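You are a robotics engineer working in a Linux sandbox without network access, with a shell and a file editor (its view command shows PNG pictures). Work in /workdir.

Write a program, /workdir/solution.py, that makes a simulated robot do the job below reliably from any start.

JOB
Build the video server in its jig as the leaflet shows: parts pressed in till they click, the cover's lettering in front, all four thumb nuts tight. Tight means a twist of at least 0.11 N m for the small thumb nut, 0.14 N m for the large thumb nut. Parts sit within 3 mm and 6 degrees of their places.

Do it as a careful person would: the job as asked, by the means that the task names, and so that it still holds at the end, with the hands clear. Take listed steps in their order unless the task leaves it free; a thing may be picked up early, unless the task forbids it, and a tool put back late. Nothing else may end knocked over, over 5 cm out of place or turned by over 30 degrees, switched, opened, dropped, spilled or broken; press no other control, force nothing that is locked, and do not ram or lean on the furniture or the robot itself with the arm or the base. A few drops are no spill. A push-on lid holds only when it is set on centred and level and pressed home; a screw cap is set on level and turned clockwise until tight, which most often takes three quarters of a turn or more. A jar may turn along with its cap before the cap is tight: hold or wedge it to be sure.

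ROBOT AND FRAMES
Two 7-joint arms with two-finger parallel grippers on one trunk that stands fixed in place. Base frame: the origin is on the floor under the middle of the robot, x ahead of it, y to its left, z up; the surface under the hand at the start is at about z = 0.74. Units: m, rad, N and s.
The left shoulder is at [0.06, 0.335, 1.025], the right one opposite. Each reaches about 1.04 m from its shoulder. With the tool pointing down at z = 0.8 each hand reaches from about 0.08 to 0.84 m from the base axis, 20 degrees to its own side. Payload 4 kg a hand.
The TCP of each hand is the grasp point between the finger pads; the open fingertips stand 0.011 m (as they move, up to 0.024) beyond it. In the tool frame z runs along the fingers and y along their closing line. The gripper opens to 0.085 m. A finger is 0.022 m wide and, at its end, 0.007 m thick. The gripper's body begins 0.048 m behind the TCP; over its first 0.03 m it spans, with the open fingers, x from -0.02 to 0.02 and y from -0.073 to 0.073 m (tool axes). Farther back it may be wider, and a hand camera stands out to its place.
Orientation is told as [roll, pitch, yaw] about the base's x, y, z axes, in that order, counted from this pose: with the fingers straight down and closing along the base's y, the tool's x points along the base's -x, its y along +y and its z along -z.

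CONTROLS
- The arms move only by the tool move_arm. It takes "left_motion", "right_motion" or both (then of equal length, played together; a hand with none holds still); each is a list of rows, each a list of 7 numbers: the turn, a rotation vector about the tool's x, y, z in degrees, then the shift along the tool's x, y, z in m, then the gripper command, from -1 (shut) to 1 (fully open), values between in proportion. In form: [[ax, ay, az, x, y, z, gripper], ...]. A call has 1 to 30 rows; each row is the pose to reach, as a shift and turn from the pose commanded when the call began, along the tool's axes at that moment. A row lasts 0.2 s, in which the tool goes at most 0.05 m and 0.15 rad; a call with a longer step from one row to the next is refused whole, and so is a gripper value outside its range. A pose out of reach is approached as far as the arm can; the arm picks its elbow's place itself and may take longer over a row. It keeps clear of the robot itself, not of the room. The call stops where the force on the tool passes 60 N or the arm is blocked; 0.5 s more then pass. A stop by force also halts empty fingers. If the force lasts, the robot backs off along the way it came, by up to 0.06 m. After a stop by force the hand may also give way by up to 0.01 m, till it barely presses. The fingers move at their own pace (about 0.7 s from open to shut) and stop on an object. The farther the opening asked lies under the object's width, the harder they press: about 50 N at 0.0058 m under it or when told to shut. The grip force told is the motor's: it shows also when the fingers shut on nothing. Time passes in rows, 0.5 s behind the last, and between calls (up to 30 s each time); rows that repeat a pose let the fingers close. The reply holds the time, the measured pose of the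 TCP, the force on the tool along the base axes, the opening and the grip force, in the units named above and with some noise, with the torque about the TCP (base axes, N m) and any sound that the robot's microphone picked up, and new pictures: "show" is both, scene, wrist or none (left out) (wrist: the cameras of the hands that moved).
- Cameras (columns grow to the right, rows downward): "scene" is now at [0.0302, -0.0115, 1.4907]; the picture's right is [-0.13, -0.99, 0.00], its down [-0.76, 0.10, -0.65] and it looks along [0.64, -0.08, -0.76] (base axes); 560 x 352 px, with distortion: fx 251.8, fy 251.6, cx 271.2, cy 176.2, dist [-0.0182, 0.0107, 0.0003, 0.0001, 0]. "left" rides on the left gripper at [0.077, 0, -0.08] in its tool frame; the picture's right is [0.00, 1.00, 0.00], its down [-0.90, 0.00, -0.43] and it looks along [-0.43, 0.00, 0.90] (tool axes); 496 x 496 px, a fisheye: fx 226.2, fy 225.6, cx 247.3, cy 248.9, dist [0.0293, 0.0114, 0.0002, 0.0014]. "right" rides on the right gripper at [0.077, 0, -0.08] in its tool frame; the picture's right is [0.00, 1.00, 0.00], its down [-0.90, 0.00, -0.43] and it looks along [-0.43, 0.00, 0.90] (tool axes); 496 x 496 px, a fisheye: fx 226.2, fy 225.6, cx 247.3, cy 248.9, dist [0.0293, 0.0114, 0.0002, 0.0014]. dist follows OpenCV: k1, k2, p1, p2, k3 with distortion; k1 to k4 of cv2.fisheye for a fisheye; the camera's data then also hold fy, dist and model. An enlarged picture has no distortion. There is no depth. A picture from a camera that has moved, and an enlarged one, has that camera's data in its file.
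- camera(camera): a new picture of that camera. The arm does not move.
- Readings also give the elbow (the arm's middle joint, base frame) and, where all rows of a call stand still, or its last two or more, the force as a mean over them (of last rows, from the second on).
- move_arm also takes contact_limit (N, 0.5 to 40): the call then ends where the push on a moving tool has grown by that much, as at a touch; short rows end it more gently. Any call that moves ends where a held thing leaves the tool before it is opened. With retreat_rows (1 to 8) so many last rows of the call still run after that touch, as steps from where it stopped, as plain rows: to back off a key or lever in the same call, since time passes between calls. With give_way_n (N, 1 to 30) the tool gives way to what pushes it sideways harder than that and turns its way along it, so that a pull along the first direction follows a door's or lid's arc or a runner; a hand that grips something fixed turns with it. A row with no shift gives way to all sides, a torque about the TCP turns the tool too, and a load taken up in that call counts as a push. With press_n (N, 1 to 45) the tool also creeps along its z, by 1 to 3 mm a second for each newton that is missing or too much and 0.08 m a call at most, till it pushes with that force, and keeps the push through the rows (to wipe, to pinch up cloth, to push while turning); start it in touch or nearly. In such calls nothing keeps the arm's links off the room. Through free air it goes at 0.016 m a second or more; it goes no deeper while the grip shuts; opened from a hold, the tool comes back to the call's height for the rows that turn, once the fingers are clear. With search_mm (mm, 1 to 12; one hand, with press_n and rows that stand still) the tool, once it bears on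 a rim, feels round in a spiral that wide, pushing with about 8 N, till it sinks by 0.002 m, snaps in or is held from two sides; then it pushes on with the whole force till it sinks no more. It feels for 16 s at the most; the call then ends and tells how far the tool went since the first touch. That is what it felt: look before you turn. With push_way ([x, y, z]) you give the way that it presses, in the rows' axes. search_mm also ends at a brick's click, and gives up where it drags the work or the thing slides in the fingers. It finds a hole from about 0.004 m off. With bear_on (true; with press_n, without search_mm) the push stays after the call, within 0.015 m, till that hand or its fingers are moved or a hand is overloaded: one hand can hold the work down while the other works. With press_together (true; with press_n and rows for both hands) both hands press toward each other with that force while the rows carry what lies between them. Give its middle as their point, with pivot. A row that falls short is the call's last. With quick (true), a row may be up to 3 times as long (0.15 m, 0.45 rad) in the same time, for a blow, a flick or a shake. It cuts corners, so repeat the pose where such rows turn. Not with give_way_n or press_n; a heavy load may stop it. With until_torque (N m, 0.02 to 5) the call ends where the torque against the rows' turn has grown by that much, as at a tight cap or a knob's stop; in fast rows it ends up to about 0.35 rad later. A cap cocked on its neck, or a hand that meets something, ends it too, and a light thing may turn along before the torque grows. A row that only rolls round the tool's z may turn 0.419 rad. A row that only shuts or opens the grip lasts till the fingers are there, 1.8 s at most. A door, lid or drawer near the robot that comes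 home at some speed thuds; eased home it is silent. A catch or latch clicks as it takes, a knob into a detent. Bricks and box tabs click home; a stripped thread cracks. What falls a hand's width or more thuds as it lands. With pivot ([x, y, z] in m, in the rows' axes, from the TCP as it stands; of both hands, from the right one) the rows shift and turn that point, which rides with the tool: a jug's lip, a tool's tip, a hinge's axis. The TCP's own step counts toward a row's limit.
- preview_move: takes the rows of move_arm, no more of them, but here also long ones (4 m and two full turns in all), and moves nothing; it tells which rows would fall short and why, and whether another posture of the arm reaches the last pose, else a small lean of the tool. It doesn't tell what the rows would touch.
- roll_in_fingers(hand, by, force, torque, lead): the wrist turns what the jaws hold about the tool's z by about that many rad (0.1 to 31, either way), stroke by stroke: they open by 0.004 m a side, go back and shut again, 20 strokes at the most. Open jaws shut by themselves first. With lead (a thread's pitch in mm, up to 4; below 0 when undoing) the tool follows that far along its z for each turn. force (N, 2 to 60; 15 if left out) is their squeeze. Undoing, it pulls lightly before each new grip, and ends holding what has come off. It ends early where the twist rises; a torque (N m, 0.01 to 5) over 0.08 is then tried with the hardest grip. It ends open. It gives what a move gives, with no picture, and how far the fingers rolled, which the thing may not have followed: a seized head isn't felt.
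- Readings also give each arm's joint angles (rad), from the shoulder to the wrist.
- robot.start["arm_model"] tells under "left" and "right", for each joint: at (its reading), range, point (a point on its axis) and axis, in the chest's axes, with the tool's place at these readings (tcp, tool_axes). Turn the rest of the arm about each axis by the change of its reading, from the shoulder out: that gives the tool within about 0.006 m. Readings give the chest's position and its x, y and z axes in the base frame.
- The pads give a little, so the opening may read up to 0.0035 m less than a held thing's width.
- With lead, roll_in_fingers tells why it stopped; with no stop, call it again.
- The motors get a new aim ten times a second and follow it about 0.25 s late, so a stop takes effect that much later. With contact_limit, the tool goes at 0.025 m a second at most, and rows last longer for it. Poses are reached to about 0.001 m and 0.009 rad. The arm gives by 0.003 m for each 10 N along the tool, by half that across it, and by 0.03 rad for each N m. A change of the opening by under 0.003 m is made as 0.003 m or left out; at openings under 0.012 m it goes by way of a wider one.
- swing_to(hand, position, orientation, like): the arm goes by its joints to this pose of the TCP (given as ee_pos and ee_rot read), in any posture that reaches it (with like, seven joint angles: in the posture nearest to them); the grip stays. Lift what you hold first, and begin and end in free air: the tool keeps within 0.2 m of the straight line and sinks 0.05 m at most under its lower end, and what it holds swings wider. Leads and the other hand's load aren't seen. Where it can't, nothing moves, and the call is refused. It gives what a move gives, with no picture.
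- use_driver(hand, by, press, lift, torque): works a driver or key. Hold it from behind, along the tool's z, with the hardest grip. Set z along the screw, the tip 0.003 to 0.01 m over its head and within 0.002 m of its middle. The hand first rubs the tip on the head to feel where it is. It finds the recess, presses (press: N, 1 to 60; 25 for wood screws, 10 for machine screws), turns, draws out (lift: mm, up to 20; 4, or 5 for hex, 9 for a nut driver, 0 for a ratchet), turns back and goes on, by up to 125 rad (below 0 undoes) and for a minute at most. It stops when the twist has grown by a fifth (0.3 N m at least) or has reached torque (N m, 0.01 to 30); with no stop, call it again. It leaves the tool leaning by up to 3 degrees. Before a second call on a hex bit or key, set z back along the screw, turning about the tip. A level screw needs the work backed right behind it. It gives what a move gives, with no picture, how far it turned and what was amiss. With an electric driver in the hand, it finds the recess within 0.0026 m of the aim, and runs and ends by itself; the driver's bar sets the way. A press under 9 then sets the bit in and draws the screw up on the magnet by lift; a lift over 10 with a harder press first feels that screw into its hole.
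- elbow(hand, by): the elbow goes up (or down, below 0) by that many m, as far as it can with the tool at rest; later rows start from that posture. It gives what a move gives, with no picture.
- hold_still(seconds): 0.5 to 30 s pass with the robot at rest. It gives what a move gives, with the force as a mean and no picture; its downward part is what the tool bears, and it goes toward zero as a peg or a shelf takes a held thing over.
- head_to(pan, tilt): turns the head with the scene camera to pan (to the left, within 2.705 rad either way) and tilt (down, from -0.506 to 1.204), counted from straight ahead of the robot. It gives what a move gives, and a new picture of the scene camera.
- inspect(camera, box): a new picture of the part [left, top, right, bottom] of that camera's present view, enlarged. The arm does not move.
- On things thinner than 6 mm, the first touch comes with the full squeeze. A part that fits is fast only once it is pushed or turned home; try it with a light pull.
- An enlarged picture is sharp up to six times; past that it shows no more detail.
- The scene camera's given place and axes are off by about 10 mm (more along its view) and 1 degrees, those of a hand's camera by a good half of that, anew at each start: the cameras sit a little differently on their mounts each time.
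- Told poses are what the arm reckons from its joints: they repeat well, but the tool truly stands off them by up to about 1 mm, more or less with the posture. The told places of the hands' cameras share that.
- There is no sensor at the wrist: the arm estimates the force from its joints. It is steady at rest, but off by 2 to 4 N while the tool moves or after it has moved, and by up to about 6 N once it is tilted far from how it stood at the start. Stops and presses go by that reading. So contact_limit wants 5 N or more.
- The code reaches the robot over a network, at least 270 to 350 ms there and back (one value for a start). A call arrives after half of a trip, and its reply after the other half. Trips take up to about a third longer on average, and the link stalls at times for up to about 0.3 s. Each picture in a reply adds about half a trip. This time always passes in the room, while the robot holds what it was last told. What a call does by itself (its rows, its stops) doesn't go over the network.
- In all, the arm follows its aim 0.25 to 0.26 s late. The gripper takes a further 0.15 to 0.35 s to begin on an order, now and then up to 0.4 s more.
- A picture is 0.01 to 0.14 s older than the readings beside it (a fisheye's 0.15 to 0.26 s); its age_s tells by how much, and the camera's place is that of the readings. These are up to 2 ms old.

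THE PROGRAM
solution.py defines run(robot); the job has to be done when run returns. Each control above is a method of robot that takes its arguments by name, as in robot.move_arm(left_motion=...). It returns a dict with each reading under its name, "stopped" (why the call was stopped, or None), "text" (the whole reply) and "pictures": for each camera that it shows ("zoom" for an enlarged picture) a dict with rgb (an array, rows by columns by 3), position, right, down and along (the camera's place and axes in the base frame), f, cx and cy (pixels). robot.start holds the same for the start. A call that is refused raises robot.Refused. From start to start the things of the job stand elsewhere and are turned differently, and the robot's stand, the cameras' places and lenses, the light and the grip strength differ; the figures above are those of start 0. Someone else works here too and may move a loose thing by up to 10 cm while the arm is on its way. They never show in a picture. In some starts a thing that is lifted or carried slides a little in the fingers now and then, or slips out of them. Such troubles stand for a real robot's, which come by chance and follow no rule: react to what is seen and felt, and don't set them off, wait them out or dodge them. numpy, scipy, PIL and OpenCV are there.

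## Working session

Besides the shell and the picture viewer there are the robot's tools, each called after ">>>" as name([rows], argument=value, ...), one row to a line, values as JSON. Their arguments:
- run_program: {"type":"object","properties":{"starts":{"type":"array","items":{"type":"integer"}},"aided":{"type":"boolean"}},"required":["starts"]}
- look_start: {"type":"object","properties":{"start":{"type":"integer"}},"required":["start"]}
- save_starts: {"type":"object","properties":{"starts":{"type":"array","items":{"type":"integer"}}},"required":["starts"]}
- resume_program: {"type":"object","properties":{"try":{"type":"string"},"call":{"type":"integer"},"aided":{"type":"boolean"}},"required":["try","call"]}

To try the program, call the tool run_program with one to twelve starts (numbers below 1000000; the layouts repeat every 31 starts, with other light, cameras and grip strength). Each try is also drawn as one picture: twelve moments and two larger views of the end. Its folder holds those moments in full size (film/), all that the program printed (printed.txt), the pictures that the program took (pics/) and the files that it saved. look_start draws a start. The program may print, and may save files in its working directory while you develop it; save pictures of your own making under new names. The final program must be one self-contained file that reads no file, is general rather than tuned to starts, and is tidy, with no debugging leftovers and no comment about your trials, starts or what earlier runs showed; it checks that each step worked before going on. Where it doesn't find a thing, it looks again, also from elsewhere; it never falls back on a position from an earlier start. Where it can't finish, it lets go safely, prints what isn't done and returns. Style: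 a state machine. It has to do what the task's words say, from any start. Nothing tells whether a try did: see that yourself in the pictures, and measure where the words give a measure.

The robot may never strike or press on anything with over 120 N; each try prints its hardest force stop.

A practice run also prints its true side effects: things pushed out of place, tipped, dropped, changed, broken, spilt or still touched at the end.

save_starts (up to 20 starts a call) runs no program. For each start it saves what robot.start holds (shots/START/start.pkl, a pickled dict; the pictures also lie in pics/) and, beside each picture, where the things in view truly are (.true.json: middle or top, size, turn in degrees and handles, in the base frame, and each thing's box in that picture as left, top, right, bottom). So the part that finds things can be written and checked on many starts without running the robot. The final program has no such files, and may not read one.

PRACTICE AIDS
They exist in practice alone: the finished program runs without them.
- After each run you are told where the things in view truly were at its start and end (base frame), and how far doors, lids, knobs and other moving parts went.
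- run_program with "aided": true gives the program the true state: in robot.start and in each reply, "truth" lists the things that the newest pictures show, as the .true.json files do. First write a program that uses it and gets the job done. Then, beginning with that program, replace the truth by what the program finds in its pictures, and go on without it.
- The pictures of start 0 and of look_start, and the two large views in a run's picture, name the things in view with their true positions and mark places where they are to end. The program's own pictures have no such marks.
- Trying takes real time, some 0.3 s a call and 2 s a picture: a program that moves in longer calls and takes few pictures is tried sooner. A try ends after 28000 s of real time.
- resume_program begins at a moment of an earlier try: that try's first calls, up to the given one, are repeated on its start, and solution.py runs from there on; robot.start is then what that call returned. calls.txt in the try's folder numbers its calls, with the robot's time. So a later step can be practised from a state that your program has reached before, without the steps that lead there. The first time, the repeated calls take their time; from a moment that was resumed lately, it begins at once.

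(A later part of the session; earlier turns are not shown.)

```bash
cd /workdir && wc -l src/*.py && cat src/p_job.py
```

```text
    95 src/a_geom.py
   129 src/b_solid.py
    39 src/c_cam.py
   159 src/d_parts.py
   134 src/e_fit.py
   368 src/f_find.py
    73 src/k_kin.py
   191 src/l_plan.py
   225 src/m_hand.py
    63 src/n_setup.py
   560 src/p_job.py
  2036 total


# ---------------------------------------------------------------- the job

THREAD, PITCH = 5 * MM, 0.8 * MM
SHORTEST_STROKE = 0.8
HOVER = 20 * MM
PLAINEST_FIRST = (COVER, BOARD, CAGE, DISK, POWER, CARD, FAN, SINK, MEMORY, LARGE_NUT, SMALL_NUT)
SURVEY_SPOTS = ((10, 170), (160, 90), (160, 290), (0, 310))
OUTER_SPOTS = ((0, 0), (-170, 90), (-170, 290), (-30, 460), (140, 460))
EMPTY_HEIGHTS, CARRYING_HEIGHTS = (0.13, 0.17, 0.09, 0.06), (0.03, 0.05, 0.07, 0.1, 0.13, 0.17)
LIKELY, SURE = 0.52, 0.66
MOST_SETBACKS = 14
# The order in which ways to the seat are sought: how often the part is set down, and the most that a move may cost.
USUAL_TIERS = ((0, 6), (1, 6), (0, 7.5), (1, 7.5), (2, 7.5), (3, 7.5))
DARING_TIERS = ((0, 12), (1, 12), (2, 12), (3, 12))


class Part:
    """One part of the kit and its seat in the chassis.

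    Coming down, it first meets the server at entry above the seat, and is surely in its guide below catch.
    It is fast once it has clicked or has been tightened, and seated once that has been checked by eye."""

    def __init__(self, kind, x, y, z, entry, catch, clicks=True, twist=None):
        self.kind, self.seat, self.entry, self.catch = kind, spot(x, y, z), entry * MM, catch * MM
        self.clicks, self.twist = clicks and not twist, twist
        self.pose = self.last_place = None
        self.fast = self.seated = self.worked = False
        self.setbacks = self.vain_presses = 0
        self.failures = []

    def solid(self):
        return self.kind.solid.at(self.pose)

    def centre(self):
        return apply(self.pose, self.kind.middle)


def leaflet():
    return ([Part(BOARD, 0, 35, 10, 12, 2.5, clicks=False)]
            + [Part(SMALL_NUT, x, y, 11.6, 10.4, 7.5, twist=0.11) for x, y in STUDS[::-1]]
            + [Part(POWER, 8, 76, 11.6, 4.9, 3.7), Part(CARD, -8, -8, 11.6, 6.6, 5.3),
               Part(MEMORY, -42, 21, 11.6, 6.5, 4.8), Part(SINK, -4, 35, 13.5, 4.5, 2.6),
               Part(FAN, -4, 35, 33.5, 5, 3.2), Part(CAGE, 0, -63, 3.6, 5.4, 3.2),
               Part(DISK, 0, -78, 7.7, 26, 5), Part(DISK, 0, -48, 7.7, 26, 5),
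               Part(COVER, 0, 0, 3.3, 95, 2.5, clicks=False)]
            + [Part(LARGE_NUT, x, y, 89, 9, 7, twist=0.14) for x, y in POSTS])


def patch(centre, radius):
    """Points that mark out a level round patch."""
    return centre + radius * np.array([[1, 0, 0], [-1, 0, 0], [0, 1, 0], [0, -1, 0], [0, 0, 0]])


class Job:
    """The state machine. Each state returns the next one, or raises Trouble, which leads to recover()."""

    def __init__(self, robot):
        self.robot = robot
        self.hands = [Hand(robot, 'right'), Hand(robot, 'left')]
        self.hand = self.hands[0]
        self.parts = leaflet()
        self.grasps = functools.lru_cache(None)(Grasps)
        self.kit = self.part = self.move = None
        self.false_starts = 0

    def run(self):
        state = self.set_up
        while state:
            try:
                state = state()
            except (Trouble, ValueError, self.robot.Refused) as trouble:
                state = self.after(trouble, state)

    def after(self, trouble, state):
        """Counts a setback, and tells in which state to go on."""
        print('Trouble:', trouble)
        if state == self.finish:
            return None
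        if self.part is None:
            self.false_starts += 1
            return self.set_up if self.false_starts < 4 else self.finish
        self.part.setbacks += 1
        return self.recover if self.part.setbacks <= MOST_SETBACKS else self.finish

    # what is known

    def server(self):
        return join([CHASSIS.solid] + [part.kind.solid.at(part.seat) for part in self.parts if part.seated])

    def surroundings(self, without=None):
        loose = [part.solid() for part in self.parts
                 if part.pose is not None and not part.seated and part is not without]
        return join([FIXTURES.at(self.kit)] + loose)

    def scene(self, without=None):
        return self.surroundings(without) + self.server().at(self.kit)

    def on_kit(self, x, y):
        return apply(self.kit, np.array([x, y, 0]) * MM)

    def in_seat(self, part):
        """Whether the part stands in its seat or in the guide to it."""
        seat = self.kit @ part.seat
        shift = part.centre() - apply(seat, part.kind.middle)
        angle = math.acos(min(1.0, part.pose[2, 2])) if part.twist else part.kind.apart(part.pose, seat)[1]
        height = 2.8 * MM if part.fast else part.catch + MM
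        return np.linalg.norm(shift[:2]) < 2.8 * MM and -3 * MM < shift[2] < height and angle < 0.1

    def holding(self):
        width = self.move.width
        return self.hand.load is not None and self.hand.opening > max(0.3 * width, width - 4.5 * MM)

    def first_move(self, source, stops, limit, failures=()):
        """The first Move of a way from the source to the seat on which the part is set down so often; or None."""
        part = self.part
        grasps, scene, thread = self.grasps(part.kind), self.scene(part), THREAD if part.twist else 0.0
        if not stops:
            seats = [Target(shifted(T, thread * UP), part.entry - thread + HOVER, coaxial=part.twist is not None)
                     for T in part.kind.alike(self.kit @ part.seat)]
            return plan_move(self.hands, grasps, source, seats, scene, limit, failures)
        for places in places_aside(part.kind, source, self.kit, scene)[:3 if source is part.pose else 2]:
            for _ in range(3):
                move = plan_move(self.hands, grasps, source, places, scene, limit, failures)
                if move is None:
                    break
                if self.first_move(move.target.pose, stops - 1, limit):
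                    return move
                places = [place for place in places if part.kind.apart(place.pose, move.target.pose)[1] > 0.7]
        return None

    # getting about and looking

    def travel(self, hand, goal):
        """Brings this hand to the goal, the other one out of the way first."""
        if hand is not self.hand:
            self.go(self.hand.rest)
            self.hand = hand
        self.go(goal)

    def go(self, goal):
        """Moves the hand to the goal. If its wrist is bent backward, or a joint runs out, it unwinds on the way."""
        hand = self.hand
        scene, heights = (self.scene(self.part), CARRYING_HEIGHTS) if hand.load else (self.scene(), EMPTY_HEIGHTS)
        if any(part.pose is None for part in self.parts):
            heights = [height for height in heights if height > 0.04]
        for unwind in (hand.reading('joint angles')[5] < 0 and not hand.load, True):
            if unwind:
                hand.unwind()
            path = hand.route(goal, scene, self.kit[2, 3] + np.array(heights))
            if path is None:
                raise Trouble('there is no clear way for the hand')
            if hand.follow(path):
                return
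            if hand.reply['stopped']:
                break
        raise Trouble(f'the hand did not get through: {hand.reply["stopped"] or "out of reach"}')

    def views_of(self, centre, radius, distance, slant, count=1):
        """Pictures of a patch by the nearer hand, each from another side."""
        hand = min(self.hands, key=lambda hand: np.linalg.norm(centre - hand.kinematics.shoulder))
        points, views = patch(centre, radius), []
        for _ in range(count):
            vantage = hand.vantage(points, distance, slant, self.scene(self.part), views)
            if vantage is not None:
                self.travel(hand, vantage)
                views.append(hand.look(points, 0.0))
        return views

    def recognise(self, part, views, least_merit, thorough=True):
        """Whether these views show the part. Its pose is then the one found, and else unknown.

        Less merit will do for a find at the very place where the part was thought to be."""
        twins = [other.pose for other in self.parts
                 if other.kind is part.kind and other is not part and other.pose is not None]
        expected = [self.kit @ part.seat] * thorough if part.pose is None else [part.pose]
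        finds = Finder(views, part.kind, self.scene(part), twins).find(expected, thorough)
        note('recognise', part, finds)
        if finds and part.pose is not None and part.kind.apart(finds[0][2], part.pose)[0] < 3 * MM:
            least_merit = LIKELY
        part.pose = finds[0][2] if finds and finds[0][0] > least_merit else None
        return part.pose is not None

    def look_closely(self, part):
        """Whether two close views bear out where the part is thought to be."""
        radius = part.kind.radius
        views = self.views_of(part.centre(), 1.1 * radius + 0.025, max(0.18, 0.12 + 1.7 * radius), 0.45, 2)
        if self.recognise(part, views, SURE):
            part.last_place = part.centre()
        return part.pose is not None

    def feel_floor(self, kit):
        """The level of the chassis as the fingertips feel it. After a touch they stand a little over its floor."""
        hand, floor = self.hand, 2 * CHASSIS.solid.half[0, 2] + 0.5 * MM
        hand.asked = 0.0
        touch = kit @ pose([0, -0.055, floor + tip_depth(0)], tool_rotation(-math.pi / 2))
        self.go(shifted(touch, 8 * MM * UP))
        hand.move(shifted(touch, -8 * MM * UP), step=MM, contact_limit=6)
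        touched, level = hand.reply['stopped'], hand.pose[2, 3] - tip_depth(0) - floor
        note('touch', level, hand.force)
        hand.move(shifted(touch, 20 * MM * UP))
        hand.asked = FULL_OPENING
        return level if touched else None

    def measure_in_hand(self, view):
        """Finds where the part sits in the fingers, farther afield if it seems to have slid."""
        part, move, scene = self.part, self.move, self.scene(self.part)
        tips = view.tool @ pose([0, 0, tip_depth(move.width) - 5 * MM])
        expected = view.tool @ move.in_hand
        share, T = fit([view], part.kind.solid, expected, scene, 3 * MM, HELD, tips)
        if share < 0.85 * move.share:
            slides = [shifted(expected, slide * MM * way) for way in (UP, tips[:3, 0]) for slide in (-8, -4, 4)]
            slides += [tips @ spin(angle, ON_Y) @ inverse(tips) @ expected for angle in (-0.25, -0.1, 0, 0.1, 0.25)]
            slid = max((fit([view], part.kind.solid, U, scene, 4 * MM, SLID, tips) for U in slides), key=lambda f: f[0])
            note('slid', share, slid[0], offset(slid[1], expected) * 1000)
            if slid[0] > share + 0.1:
                share, T = slid
        note('in hand', part, share, T, expected)
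        move.in_hand = inverse(view.tool) @ T
        self.hand.load = part.kind.solid.at(move.in_hand)

    def measure_server(self, view, pivot, *held):
        """Finds the server afresh, since the kit can slide on the table. Returns how it has moved."""
        server, others = self.server(), join([self.surroundings(self.part), *held])
        share, kit = fit([view], server, self.kit, others, 3 * MM, IN_JIG, pivot)
        snapped = snap([Evidence(view, others + view.hand)], server, self.kit, 14 * MM, 0.04)[1]
        if gap(snapped @ inverse(self.kit) @ pivot, kit @ inverse(self.kit) @ pivot)[0] > 2.5 * MM:
            slid = fit([view], server, snapped, others, 3 * MM, IN_JIG, pivot)
            note('server slid', share, slid[0], offset(slid[1], kit) * 1000)
            if slid[0] > share + 0.07:
                share, kit = slid
        note('server', share, kit)
        moved = kit @ inverse(self.kit) if share > 0.35 else np.eye(4)
        self.kit = moved @ self.kit
        return moved

    def straddle(self, start, opening):
        """Brings the open fingers to both sides of a nut, from above unless they are there already."""
        hand = self.hand
        hand.asked = opening
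        if hand.opening < opening - 3 * MM or hand.pose[2, 3] > start[2, 3] + 4 * MM:
            hand.set_opening(opening)
            hand.rise(max(0.0, (start - hand.pose)[2, 3] + 12 * MM))
            hand.settle(shifted(start, 12 * MM * UP))
            if not hand.move(shifted(start, MM * UP), step=3 * MM, contact_limit=8):
                raise Trouble(f'the fingers met something beside the {self.part.kind.name}')
        hand.settle(start)

    def release(self, play, rise):
        hand = self.hand
        hand.set_opening(min(FULL_OPENING, self.move.width + 2 * play))
        hand.load = self.move = None
        hand.rise(rise, 0.015)

    def let_go(self):
        """Gives up the move, setting down first whatever the hand holds."""
        hand = self.hand
        if self.move is not None and self.move.hand is hand:
            if self.holding():
                hand.move(shifted(hand.pose, -0.3 * UP), step=5 * MM, contact_limit=6)
            self.release(4 * MM, 30 * MM)
        self.move = None

    # states

    def set_up(self):
        for hand in self.hands:
            hand.move(hand.rest)
            hand.posture = hand.reading('joint angles')
        reply = self.robot.head_to(pan=-0.12 + 0.2 * math.sin(2 * self.false_starts), tilt=0.87)
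        self.kit = find_kit(reply['pictures']['scene'])
        note('kit', self.kit)
        if self.kit is None:
            raise Trouble('the kit is not in view')
        return self.tune_cameras

    def tune_cameras(self):
        for hand in self.hands:
            views, hand.bias = [], np.zeros(3)
            for goal in tuning_poses(hand, self.kit):
                self.travel(hand, goal)
                views.append(hand.look(apply(self.kit, patch(np.zeros(3), 0.125) * [0.7, 1, 1]), 0.02))
            hand.cast = np.median([colour_cast(view, paints_seen(view, self.scene() + view.hand), 'mat')
                                   for view in views], 0)
            for view in views:
                view.cast = hand.cast
            _, kit, share = tune(views, hand.told_mount, self.kit)
            note('tuned', hand.name, kit, share)
            if share < 0.5:
                raise Trouble('the chassis is not where it seemed to be')
            hand.mount, kit, share = tune(views, hand.told_mount, kit, self.feel_floor(kit))
            note('tuned', hand.name, kit, share)
            if hand is self.hands[0]:
                self.kit = kit
            hand.bias = (self.kit - kit)[:3, 3]
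            hand.aim = hand.pose
        return self.survey

    def survey(self):
        """Finds all loose parts."""
        sides = self.hand.kinematics.side * np.array([1, -1])
        views = [view for side in sides for x, y in SURVEY_SPOTS
                 for view in self.views_of(self.on_kit(x, side * y), 0.13, 0.31, 0.3)]
        for kind in PLAINEST_FIRST:
            for part in self.parts:
                if part.kind is kind and not part.seated and part is not self.part:
                    if self.recognise(part, views, LIKELY, thorough=False):
                        part.last_place = part.centre()
        return self.choose

    def choose(self):
        self.part = next((part for part in self.parts if not part.seated), None)
        return self.locate if self.part else self.finish

    def locate(self):
        """Measures the part from close by."""
        part = self.part
        if part.setbacks > MOST_SETBACKS:
            return self.finish
        if part.pose is None:
            return self.search
        if not self.look_closely(part):
            raise Trouble(f'the {part.kind.name} is not where it was')
        return self.judge

    def search(self):
        """Looks for the part round its last place, then farther and farther off."""
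        part = self.part
        last = self.kit[:3, 3] if part.last_place is None else part.last_place
        places = [self.on_kit(x, y) for x, y in {(x, side * y) for x, y in SURVEY_SPOTS + OUTER_SPOTS for side in (1, -1)}]
        for place in [last] + sorted(places, key=lambda place: np.linalg.norm(place - last)):
            views = self.views_of(place, 0.12 + 0.5 * part.kind.radius, 0.3, 0.35, 2)
            if self.recognise(part, views, LIKELY) and self.look_closely(part):
                return self.judge
        part.setbacks += 2
        raise Trouble(f'the {part.kind.name} is nowhere to be seen')

    def judge(self):
        """A part that stands in its seat only has to be made fast, unless it will not go down from there."""
        part = self.part
        if self.in_seat(part) and part.vain_presses < 2:
            return self.secure
        part.fast, part.vain_presses = False, 0
        return self.plan

    def plan(self):
        """Chooses a grasp that takes the part to its seat, or to the first of as few places on the way as may be."""
        part = self.part
        tiers = USUAL_TIERS * (part.setbacks < 8) + DARING_TIERS
        moves = (self.first_move(part.pose, stops, limit, part.failures) for stops, limit in tiers)
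        self.move = next(filter(None, moves), None)
        note('plan', part, self.move)
        if self.move is None:
            raise Trouble(f'there is no way to hold the {part.kind.name}')
        return self.grip

    def grip(self):
        part, move, hand = self.part, self.move, self.move.hand
        scene, at = self.scene(part), part.pose @ move.pick
        openings = [min(FULL_OPENING, move.width + 2 * play * MM) for play in (10, 7, 4)]
        hand.asked = next((o for o in openings if gripper(o).at(at).clearance(scene) > 4 * MM), openings[-1])
        corners = part.solid().corners()
        rise = corners[:, 2].max() - gripper(hand.asked).at(at).corners()[:, 2].min() + 12 * MM
        self.travel(hand, hand.kinematics.within_reach(shifted(at, rise * UP)))
        if hidden_share(apply(hand.pose, hand.mount[:3, 3]), corners, scene) < 0.6:
            view = hand.look(corners, 0.2)
            move.share, T = fit([view], part.kind.solid, part.pose, scene, 3 * MM, LYING)
            note('pregrasp', part, move.share, T, view)
            if move.share < 0.27 or part.kind.apart(T, part.pose)[0] > 4 * MM:
                raise Trouble(f'the {part.kind.name} has moved')
            part.pose, at = T, T @ move.pick
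        graze = 0.8 * MM * (gripper(move.width).at(at).clearance(scene) < MM)
        path = hand.path([shifted(at, rise * UP), shifted(at, -graze * UP)], 4 * MM)
        hand.follow([hand.kinematics.within_reach(T) for T in path], contact_limit=8)
        if gap(hand.pose, at)[0] > 3 * MM:
            raise Trouble(f'the fingers met something on their way to the {part.kind.name}')
        hand.set_opening(0.0)
        note('gripped', part, hand.opening, move.width, hand.reading('grasp_force'))
        move.in_hand = shifted(move.in_hand, (at - hand.pose)[:3, 3] @ at[:3, :3] * [1, 0, 1])
        hand.load = part.kind.solid.at(move.in_hand)
        if not self.holding() or hand.opening > move.width + 2.5 * MM:
            hand.load = None
            raise Trouble(f'the fingers missed the {part.kind.name}')
        pull = min(40, 18 + 8 * len(part.failures))
        if not hand.move(hand.kinematics.within_reach(shifted(at, 12 * MM * UP)), step=4 * MM, contact_limit=pull):
            if self.holding():
                hand.move(at)
                hand.load = None
            raise Trouble(f'the {part.kind.name} did not come up')
        return self.align

    def align(self):
        """Carries the part over its target, and measures both in one picture."""
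        part, move, hand, target = self.part, self.move, self.hand, self.move.target
        self.go(hand.kinematics.within_reach(shifted(target.pose @ inverse(move.in_hand), target.rise * UP)))
        solids = hand.load.at(hand.pose) + part.kind.solid.at(target.pose)
        view = hand.look(np.r_[solids.corners(), patch(target.pose[:3, 3], 0.04)], 0.05)
        self.measure_in_hand(view)
        if target.aside:
            return self.set_aside
        target.pose = self.measure_server(view, target.pose, hand.load.at(view.tool)) @ target.pose
        return self.insert

    def lower(self, free):
        """Lowers the part toward its target till it touches, slowly from this height on. Returns the tool's goal."""
        hand, target = self.hand, self.move.target
        home = target.pose @ inverse(self.move.in_hand)
        hand.settle(shifted(home, max(free + 8 * MM, (hand.pose - home)[2, 3] - 12 * MM) * UP))
        for _ in range(1 + target.aside):
            if (hand.pose - home)[2, 3] > 4 * MM:
                hand.move(shifted(home, -6 * MM * UP), step=2.5 * MM, contact_limit=7)
        note('down', self.part, offset(hand.pose, home))
        if not self.holding():
            raise Trouble(f'the {self.part.kind.name} left the fingers')
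        return home

    def set_aside(self):
        part, target = self.part, self.move.target
        home = self.lower(0.0)
        part.pose = shifted(target.pose, (self.hand.pose - home)[:3, 3] * [1, 1, 0])
        part.setbacks += 1
        self.release(6 * MM, 45 * MM)
        return self.locate

    def insert(self):
        """Lowers the part into its guide, feeling round if it meets the rim, and presses it as the grip allows."""
        part, hand, target = self.part, self.hand, self.move.target
        hand.clicked = False
        home = self.lower(target.rise - HOVER)
        level = home[2, 3] - (THREAD if part.twist else 0.0)
        first = height = hand.pose[2, 3] - level
        guided = height < part.catch
        if not guided:
            hand.push(12, 3, search_mm=2.5 + 1.5 * min(1, self.move.setbacks + part.setbacks))
            note('searched', part, offset(hand.pose, home))
            height = hand.pose[2, 3] - level
            guided = height < part.catch + (MM if hand.reply['stopped'] or first - height > MM else 0.0)
            foot = hand.pose @ self.move.in_hand
            hand.ease_off(nudged(foot, np.r_[0, 0, 0, swing_between(foot[:3, 2], UP)]) @ inverse(self.move.in_hand))
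        hold = min(45, hand.reading('grasp_force'))
        if part.clicks and height < part.catch + 2 * MM:
            hand.click_in([force for force in (14, 24, 34) if force < hold - 4] + [hold])
            part.fast = hand.clicked
        elif not part.twist:
            part.fast = height < part.catch
        if not (guided or part.fast):
            raise Trouble(f'the {part.kind.name} does not go into its place')
        part.pose, part.worked = target.pose, False
        self.release(2.5 * MM, 25 * MM)
        return self.check

    def check(self):
        """A look at the part in its seat. If that leaves a doubt, it is measured afresh."""
        part = self.part
        view = self.hand.look(np.r_[part.solid().corners(), patch(part.centre(), 0.04)], 0.05)
        share, T = fit([view], part.kind.solid, part.pose, self.scene(part), 3 * MM, GUIDED)
        note('check', part, share, T, view)
        part.pose = T
        if share < 0.45 or not self.in_seat(part):
            raise Trouble(f'the {part.kind.name} does not seem to be in its place')
        return self.secure

    def secure(self):
        part = self.part
        if part.fast:
            part.seated, part.pose = True, self.kit @ part.seat
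            return self.choose
        return self.screw if part.twist else self.press

    def press(self):
        """Pushes the part home with the shut fingertips."""
        part, hand = self.part, self.hand
        touch = thumb_pose(hand, part, self.scene(part))
        if touch is None:
            raise Trouble(f'there is no room to press the {part.kind.name}')
        hand.asked, hand.clicked = 0.0, False
        self.go(shifted(touch, 14 * MM * UP))
        hand.settle(shifted(touch, 6 * MM * UP))
        hand.move(shifted(touch, -8 * MM * UP), step=2 * MM, contact_limit=6)
        note('down', part, offset(hand.pose, touch))
        hand.click_in((15, 27, 37, 45, 45) if part.clicks else (20,))
        height = (hand.pose - touch + part.pose - self.kit @ part.seat)[2, 3]
        hand.rise(35 * MM, 0.015)
        part.fast = hand.clicked or height < 1.5 * MM and (part.worked or not part.clicks)
        part.pose, part.worked = shifted(part.pose, (self.kit @ part.seat - part.pose)[2, 3] * UP), True
        if not part.fast:
            part.vain_presses += 1
            raise Trouble(f'the {part.kind.name} did not click')
        return self.check

    def screw(self):
        """Runs the nut down with a light grip, turns it till the twist stops the fingers twice running, and
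        finishes with two strokes of the hardest grip, in which the fingers slip round it."""
        part, hand = self.part, self.hand
        width, whole = 2 * part.kind.grips[0][1].half[0, 1], 2 * math.pi * THREAD / PITCH
        part.pose = pose(np.r_[part.pose[:2, 3], (self.kit @ part.seat)[2, 3]])
        start, angle = free_turn(hand, part.pose, part.kind, self.scene(part))
        note('stroke', start, angle)
        if angle < SHORTEST_STROKE:
            raise Trouble(f'there is no room to turn the {part.kind.name}')
        wide = hand.asked = width + 6 * MM
        self.go(shifted(start, 16 * MM * UP))
        self.straddle(start, wide)
        if not part.worked:
            part.worked, count = True, math.ceil((whole - 3) / angle)
            for _ in range(count):
                hand.stroke(start, (whole - 3) / count, width - 2.5 * MM, wide)
                note('turned', offset(hand.pose, start)[:3] * 1000, hand.force)
                if hand.reply['stopped']:
                    break
        stops = misses = 0
        for _ in range(math.ceil(whole / min(angle, 2.5))):
            hand.call(self.robot.roll_in_fingers, hand=hand.name, by=min(angle, 2.5), lead=PITCH / MM,
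                      torque=2 * part.twist)
            note('rolled', part, offset(hand.pose, start))
            stops, misses = (stops + 1) * ('twist' in str(hand.reply['stopped'])), misses + (hand.opening < width)
            part.fast = stops > 1 and hand.reply['fingers rolled'] < 0.9
            self.straddle(shifted(start, -0.4 * MM * misses * UP), wide)
            if part.fast or misses > 2 or stops > 3:
                break
        for _ in range(2 * part.fast):
            note('closing')
            hand.stroke(hand.aim, SHORTEST_STROKE, 0.0, wide, step=0.11)
        note('closing')
        hand.rise(25 * MM, 0.015)
        if not part.fast:
            raise Trouble(f'the {part.kind.name} did not get tight')
        return self.check

    def recover(self):
        """A part still held is tried again, then put back; one that is lost is looked for under the hand."""
        part, move, hand = self.part, self.move, self.hand
        if move is not None and self.holding():
            move.setbacks += 1
            hand.rise(15 * MM)
            if move.setbacks == 2:
                part.failures.append((hand, part.pose @ move.pick))
                move.target = Target(part.pose, 25 * MM, aside=True)
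            if move.setbacks < 4:
                return self.align
        elif move is not None and hand.load is None:
            part.failures.append((move.hand, part.pose @ move.pick))
        if hand.load is not None:
            part.pose, part.last_place = None, np.r_[hand.pose[:2, 3], self.kit[2, 3]]
        self.let_go()
        for view in self.views_of(self.kit[:3, 3], 0.125, 0.28, 0.3):
            self.measure_server(view, self.kit)
        return self.survey if part.setbacks % 4 == 0 else self.locate

    def finish(self):
        undone = [part.kind.name for part in self.parts if not part.seated]
        print('Not done: ' + ', '.join(undone) if undone else 'The server is built.')
        self.let_go()
        if self.kit is not None:
            self.go(self.hand.rest)


def run(robot):
    Job(robot).run()
```

```bash
cd /workdir && cat src/k_kin.py src/m_hand.py
```

```text
# ---------------------------------------------------------------- reach

class Kinematics:
    """An arm as shoulder, elbow and wrist: enough to tell what it reaches. Takes one pose or a stack of them."""

    SWIVELS = np.radians([20, 35, 50, 65])[:, None]

    def __init__(self, start, name):
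        model = start['arm_model'][name]
        chest = pose(start['chest position'], np.array(start['chest axes']).T)
        points = apply(chest, model['point'])
        axes = np.array(model['axis']) @ chest[:3, :3].T
        tool = chest @ pose(model['tcp'], np.array(model['tool_axes']).T)
        self.side = 1.0 if name == 'left' else -1.0
        self.shoulder = points[1]
        self.rest = pose(self.shoulder + [0.3, 0.025 * self.side, 0.005], tool_rotation(1.2 * self.side))
        self.upper = np.linalg.norm(points[3] - points[1])
        self.fore = np.linalg.norm(points[5] - points[3])
        self.hand = np.linalg.norm(tool[:3, 3] - points[5])
        self.bend_limit = model['range'][5][1]
        self.roll_limit = model['range'][6][1]
        self.roll_sense = np.sign(axes[6] @ tool[:3, 2])
        self.roll_zero = 0.0
        self.roll_zero = model['at'][6] - self._wrist(tool, unit(points[5] - points[3])[None])[1][0]

    def _wrist(self, T, forearms):
        x, y, z = np.moveaxis(forearms @ T[..., :3, :3], -1, 0)
        return np.arctan2(np.hypot(x, y), z), wrap(self.roll_zero - self.roll_sense * np.arctan2(-x, y))

    def joints(self, T):
        """Spare reach, and the last two joints for a few places of the elbow."""
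        span = (T[..., :3, 3] - self.hand * T[..., :3, 2] - self.shoulder)[..., None, :]
        length = np.linalg.norm(span, axis=-1, keepdims=True)
        spare = self.upper + self.fore - length[..., 0, 0]
        length = np.minimum(length, self.upper + self.fore - 1e-4)
        along = unit(span)
        upward = unit(UP - along * along[..., 2:])
        outward = self.side * np.cross(upward, along)
        ahead = (self.upper ** 2 - self.fore ** 2 + length ** 2) / (2 * length)
        radius = np.sqrt(np.maximum(self.upper ** 2 - ahead ** 2, 0.0))
        elbows = ahead * along + radius * (np.cos(self.SWIVELS) * upward + np.sin(self.SWIVELS) * outward)
        return (spare, *self._wrist(T, unit(length * along - elbows)))

    def room(self, T):
        """How far the wrist keeps from the other arm at its rest."""
        x, y, _ = np.moveaxis(T[..., :3, 3] - self.hand * T[..., :3, 2], -1, 0)
        return np.hypot(np.maximum(x - self.rest[0, 3], 0), y + self.rest[1, 3])

    def margin(self, T):
        """Above 0 where the pose is in reach, 1 where it is reached with ease."""
        spare, bend, roll = self.joints(T)
        wrist = np.minimum.reduce([(self.bend_limit - 0.08 - bend) / 0.3, (bend - 0.3) / 0.3,
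                                   (self.roll_limit - 0.12 - np.abs(roll)) / 0.4])
        return np.minimum.reduce([(spare - 0.008) / 0.03, (0.46 - spare) / 0.05, (self.room(T) - 0.16) / 0.05,
                                  np.sort(wrist)[..., -2], np.ones_like(spare)])

    def cramped(self, T):
        """Whether the wrist comes too near its own shoulder or the other arm."""
        return self.joints(T)[0] > 0.48 or self.room(T) < 0.14

    def roll(self, T):
        return self.joints(T)[2][1]

    def within_reach(self, T):
        """The pose, leaning away from the shoulder as far as the arm needs to get there."""
        axis = unit(np.cross(T[:3, 3] - self.shoulder, UP))
        for _ in range(40):
            if self.joints(T)[0] > 0.01:
                break
            T = nudged(T, np.r_[0, 0, 0, 0.015 * axis])
        return T


# ---------------------------------------------------------------- a hand and its camera

FULL_OPENING = 0.085
SIGHT = np.array([-math.sin(0.27), 0.0, math.cos(0.27)])


class Trouble(Exception):
    """A step did not work out; the state machine decides where to go on."""


class Hand:
    def __init__(self, robot, name):
        self.robot, self.name = robot, name
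        self.kinematics = Kinematics(robot.start, name)
        self.reply = robot.start
        self.lens = robot.start['pictures'][name]
        self.bias, self.cast = np.zeros(3), np.ones(3)
        self.told_mount = inverse(self.pose) @ camera_pose(self.lens)
        self.mount, self.aim = self.told_mount, self.pose
        self.asked, self.posture = FULL_OPENING, self.reading('joint angles')
        self.load, self.clicked = None, False
        self.rest = self.kinematics.rest

    def reading(self, name):
        return self.reply[f'{self.name}_{name}']

    @property
    def pose(self):
        rotation = Rotation.from_euler('xyz', self.reading('ee_rot')).as_matrix()
        return pose(self.reading('ee_pos') + self.bias, rotation @ TOOL_DOWN)

    @property
    def opening(self):
        return self.reading('width')

    @property
    def force(self):
        return np.array(self.reply.get(self.name + '_mean force', self.reading('wrist_force')))

    def body(self):
        """The hand and what it holds, in the tool's frame."""
        return gripper(self.opening) if self.load is None else gripper(self.opening) + self.load

    def send(self, poses, openings=None, **options):
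        """One call of move_arm through these poses. Its rows count from the aim, which is kept track of here."""
        home, openings = inverse(self.aim), openings or [self.asked] * len(poses)
        rows = [np.r_[np.degrees(turn_of(home @ T)), (home @ T)[:3, 3], np.clip(2 * opening / FULL_OPENING - 1, -1, 1)]
                for T, opening in zip(poses, openings)]
        self.asked = openings[-1]
        self.call(self.robot.move_arm, **{self.name + '_motion': np.round(rows, 6).tolist()}, **options)
        if not self.reply['stopped'] and 'press_n' not in options and gap(self.pose, poses[-1])[0] < 0.9 * MM:
            self.aim = nudged(poses[-1], 0.35 * offset(self.pose, poses[-1]))

    def call(self, control, **arguments):
        self.reply = control(**arguments)
        self.aim = self.pose
        self.clicked |= any(sound in str(self.reply.get('heard')) for sound in ('snap', 'click'))

    def path(self, goals, step=0.04, swing=0.11):
        """Poses along straight lines through the goals, turning the way that the last joint has room for."""
        poses, start, roll = [], self.aim, self.reading('joint angles')[6]
        for goal in goals:
            (yaw0, lean0), (yaw1, lean1) = yaw_and_lean(start), yaw_and_lean(goal)
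            yaw, shift = wrap(yaw1 - yaw0), goal[:3, 3] - start[:3, 3]
            if gap(start, goal)[1] > 0.2:
                wanted = self.kinematics.roll_sense * (roll - self.kinematics.roll(goal))
                yaw += 2 * math.pi * round((wanted - yaw) / (2 * math.pi))
            count = max(1, math.ceil(np.linalg.norm(shift) / step),
                        math.ceil(math.hypot(yaw, np.linalg.norm(lean1 - lean0)) / swing))
            poses += [pose(start[:3, 3] + s * shift, tool_rotation(yaw0 + s * yaw, lean0 + s * (lean1 - lean0)))
                      for s in np.arange(1, count + 1) / count]
            start, roll = goal, self.kinematics.roll(goal)
        return poses

    def follow(self, path, **options):
        """Returns False if the tool was stopped or fell short."""
        while path:
            count = math.ceil(len(path) / math.ceil(len(path) / 30))
            self.send(path[:count], **options)
            distance, angle = gap(self.pose, path[count - 1])
            if self.reply['stopped'] or distance > 0.005 or angle > 0.025:
                return False
            path = path[count:]
        return True

    def move(self, goal, step=0.04, **options):
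        return self.follow(self.path([goal], step), **options)

    def rise(self, height, step=5 * MM):
        return self.move(self.kinematics.within_reach(shifted(self.pose, height * UP)), step)

    def route(self, goal, scene, levels):
        """A path to the goal that keeps clear of the scene, over the first of these levels that will do; or None.

        A load is carried at the first level for as much of the way as may be."""
        start, body = self.aim, self.body()
        ends = [(T, min(0.015, body.at(T).clearance(scene))) for T in (start, goal)]
        strict = not self.kinematics.cramped(start)

        def over(T, level, inward=0.0):
            hanging = T[2, 3] - body.at(T).corners()[:, 2].min()
            toward = unit((self.kinematics.shoulder - T[:3, 3]) * [1, 1, 0])
            return shifted(T, inward * toward + UP * max(0.0, level + hanging - T[2, 3]))

        def clear(T):
            needed = min(room + 0.15 * np.linalg.norm((T - end)[:2, 3]) for end, room in ends)
            return (body.at(T).clearance(scene, 0.016) > min(0.012, needed - 0.3 * abs(needed) - 0.3 * MM)
                    and not (strict and self.kinematics.cramped(T)))

        def ways():
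            if gap(start, goal)[0] < 0.05:
                yield [goal]
            low = over(start, levels[0])
            across = self.path([low, shifted(goal, (low - goal)[2, 3] * UP)], 0.01)[len(self.path([low], 0.01)):]
            for level in levels:
                for share in (0.8, 0.6, 0.4, 0.2) if self.load and level > levels[0] else ():
                    bend = over(across[int(share * len(across))], levels[0])
                    yield [low, bend, over(bend, level), over(goal, level), goal]
                for inward in (0.0, 0.06, 0.12, -0.06):
                    yield [over(start, level, inward), over(goal, level, inward), goal]

        for way in ways():
            path = [self.kinematics.within_reach(T) for T in self.path(way, 0.01, 0.03)]
            if all(clear(T) for T in path):
                return thinned(start, path)
        return None

    def settle(self, goal):
        """A short move, made again while the tool stands off its goal, as it does after a touch."""
        for _ in range(3):
            self.move(goal, 0.01)
            if gap(self.pose, goal)[0] < 0.7 * MM:
                break

    def swing(self, goal, like):
        """Goes to the goal by the joints, in the posture nearest to like."""
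        orientation = Rotation.from_matrix(goal[:3, :3] @ TOOL_DOWN).as_euler('xyz')
        self.call(self.robot.swing_to, hand=self.name, position=(goal[:3, 3] - self.bias).tolist(),
                  orientation=orientation.tolist(), like=list(like))

    def unwind(self):
        """Rises and swings back to rest, into the posture for which the reach is reckoned."""
        self.rise(max(0.0, (self.rest - self.pose)[2, 3]), 0.04)
        self.swing(self.rest, self.posture)

    def push(self, force, rows=5, **options):
        """Presses straight down. The aim leans toward the shoulder, since the arm gives the other way under load."""
        way = unit(0.2 * unit((self.kinematics.shoulder - self.aim[:3, 3]) * [1, 1, 0]) - UP)
        self.send([self.aim] * rows, press_n=force, push_way=(way @ self.aim[:3, :3]).tolist(), **options)

    def ease_off(self, goal):
        """A press leaves the commanded pose deep in the work. This brings it back to a goal at the tool."""
        try:
            self.swing(goal, self.reading('joint angles'))
        except self.robot.Refused:
            self.push(3, 12)

    def click_in(self, forces):
        """Presses harder and harder till something has clicked or slides, then eases off."""
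        start = self.pose
        for force in forces:
            self.push(force)
            note('pressed', self, force, offset(self.pose, start))
            if self.clicked or (start - self.pose)[2, 3] > 7 * MM:
                break
        self.ease_off(self.pose)
        note('pressed', self, 0, offset(self.pose, start))

    def stroke(self, start, angle, tight, wide, step=0.41):
        """Shuts the fingers at the start, rolls by the angle, opens them and rolls back."""
        rolls = [start @ spin(a) for a in np.linspace(0, angle, math.ceil(abs(angle) / step) + 1)]
        self.send(rolls + rolls[::-1], [tight] * len(rolls) + [wide] * len(rolls))

    def set_opening(self, opening):
        self.send([self.aim], [opening])

    def vantage(self, points, distance, slant, scene, earlier=()):
        """The best pose from which to look at these points, from another side than the earlier views; or None."""
        centre, body = points.mean(0), self.body()
        leans = [np.zeros(3)] + [size * np.array([math.cos(a), math.sin(a), 0])
                                 for size in (0.25, 0.5) for a in np.arange(8) * math.pi / 4]
        turns = [tool_rotation(yaw, lean) for yaw in np.arange(12) * math.pi / 6 for lean in leans]
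        tools = np.array([pose(centre - R @ (self.mount[:3, 3] + distance * SIGHT), R) for R in turns])
        sights, margins = tools[:, :3, :3] @ SIGHT, self.kinematics.margin(tools)
        costs = ((np.arccos(-sights[:, 2]) - slant) / 0.2) ** 2 + (1 - margins) - 3 * tools[:, 2, 2]
        costs += 0.2 * np.abs(self.kinematics.joints(tools)[2][:, 1] - self.reading('joint angles')[6])
        for view in earlier:
            costs += 3 * np.exp(-np.square(sights - unit(centre - view.pose[:3, 3])).sum(1) / 0.3)
        best, least = None, np.inf
        for index in np.argsort(costs):
            if costs[index] < least and margins[index] > 0.1 and body.at(tools[index]).clearance(scene) > 0.02:
                cost = costs[index] + 6 * hidden_share(apply(tools[index], self.mount[:3, 3]), points, scene)
                if cost < least:
                    best, least = tools[index], cost
        return best

    def look(self, points, border=0.1):
        """An enlarged picture of the part of the camera's view in which these points lie."""
        self.call(self.robot.hold_still, seconds=0.5)
        local = apply(inverse(self.pose @ self.mount), points)
        radius = np.hypot(local[:, 0], local[:, 1]) + 1e-9
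        angle = np.minimum(np.arctan2(radius, local[:, 2]), 0.95)
        angle = angle * np.polyval([*self.lens['dist'][::-1], 1.0], angle ** 2)
        pixels = self.lens['f'] * local[:, :2] * (angle / radius)[:, None] + [self.lens['cx'], self.lens['cy']]
        middle = (pixels.min(0) + pixels.max(0)) / 2
        size = self.lens['rgb'].shape[0]
        half = int(np.clip(np.ptp(pixels, axis=0).max() * (0.5 + border), 42, 0.36 * size))
        u, v = np.clip(middle, half + 0.08 * size, 0.92 * size - half).astype(int).tolist()
        data = self.robot.inspect(camera=self.name, box=[u - half, v - half, u + half, v + half])['pictures']['zoom']
        tool = pose(self.pose[:3, 3], (camera_pose(data) @ inverse(self.told_mount))[:3, :3])
        return View(data, tool @ self.mount, tool, gripper(self.opening).at(tool), self.cast)


def thinned(start, path):
    """As few poses of a dense path as make rows of an allowed length and keep its corners."""
    kept, anchor = [], start
    for T, following in zip(path, path[1:]):
        distance, angle = gap(following, anchor)
        aside = np.linalg.norm(np.cross((T - anchor)[:3, 3], unit((following - anchor)[:3, 3])))
        if distance > 0.045 or angle > 0.135 or aside > MM:
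            kept.append(T)
            anchor = T
    return kept + path[-1:]
```

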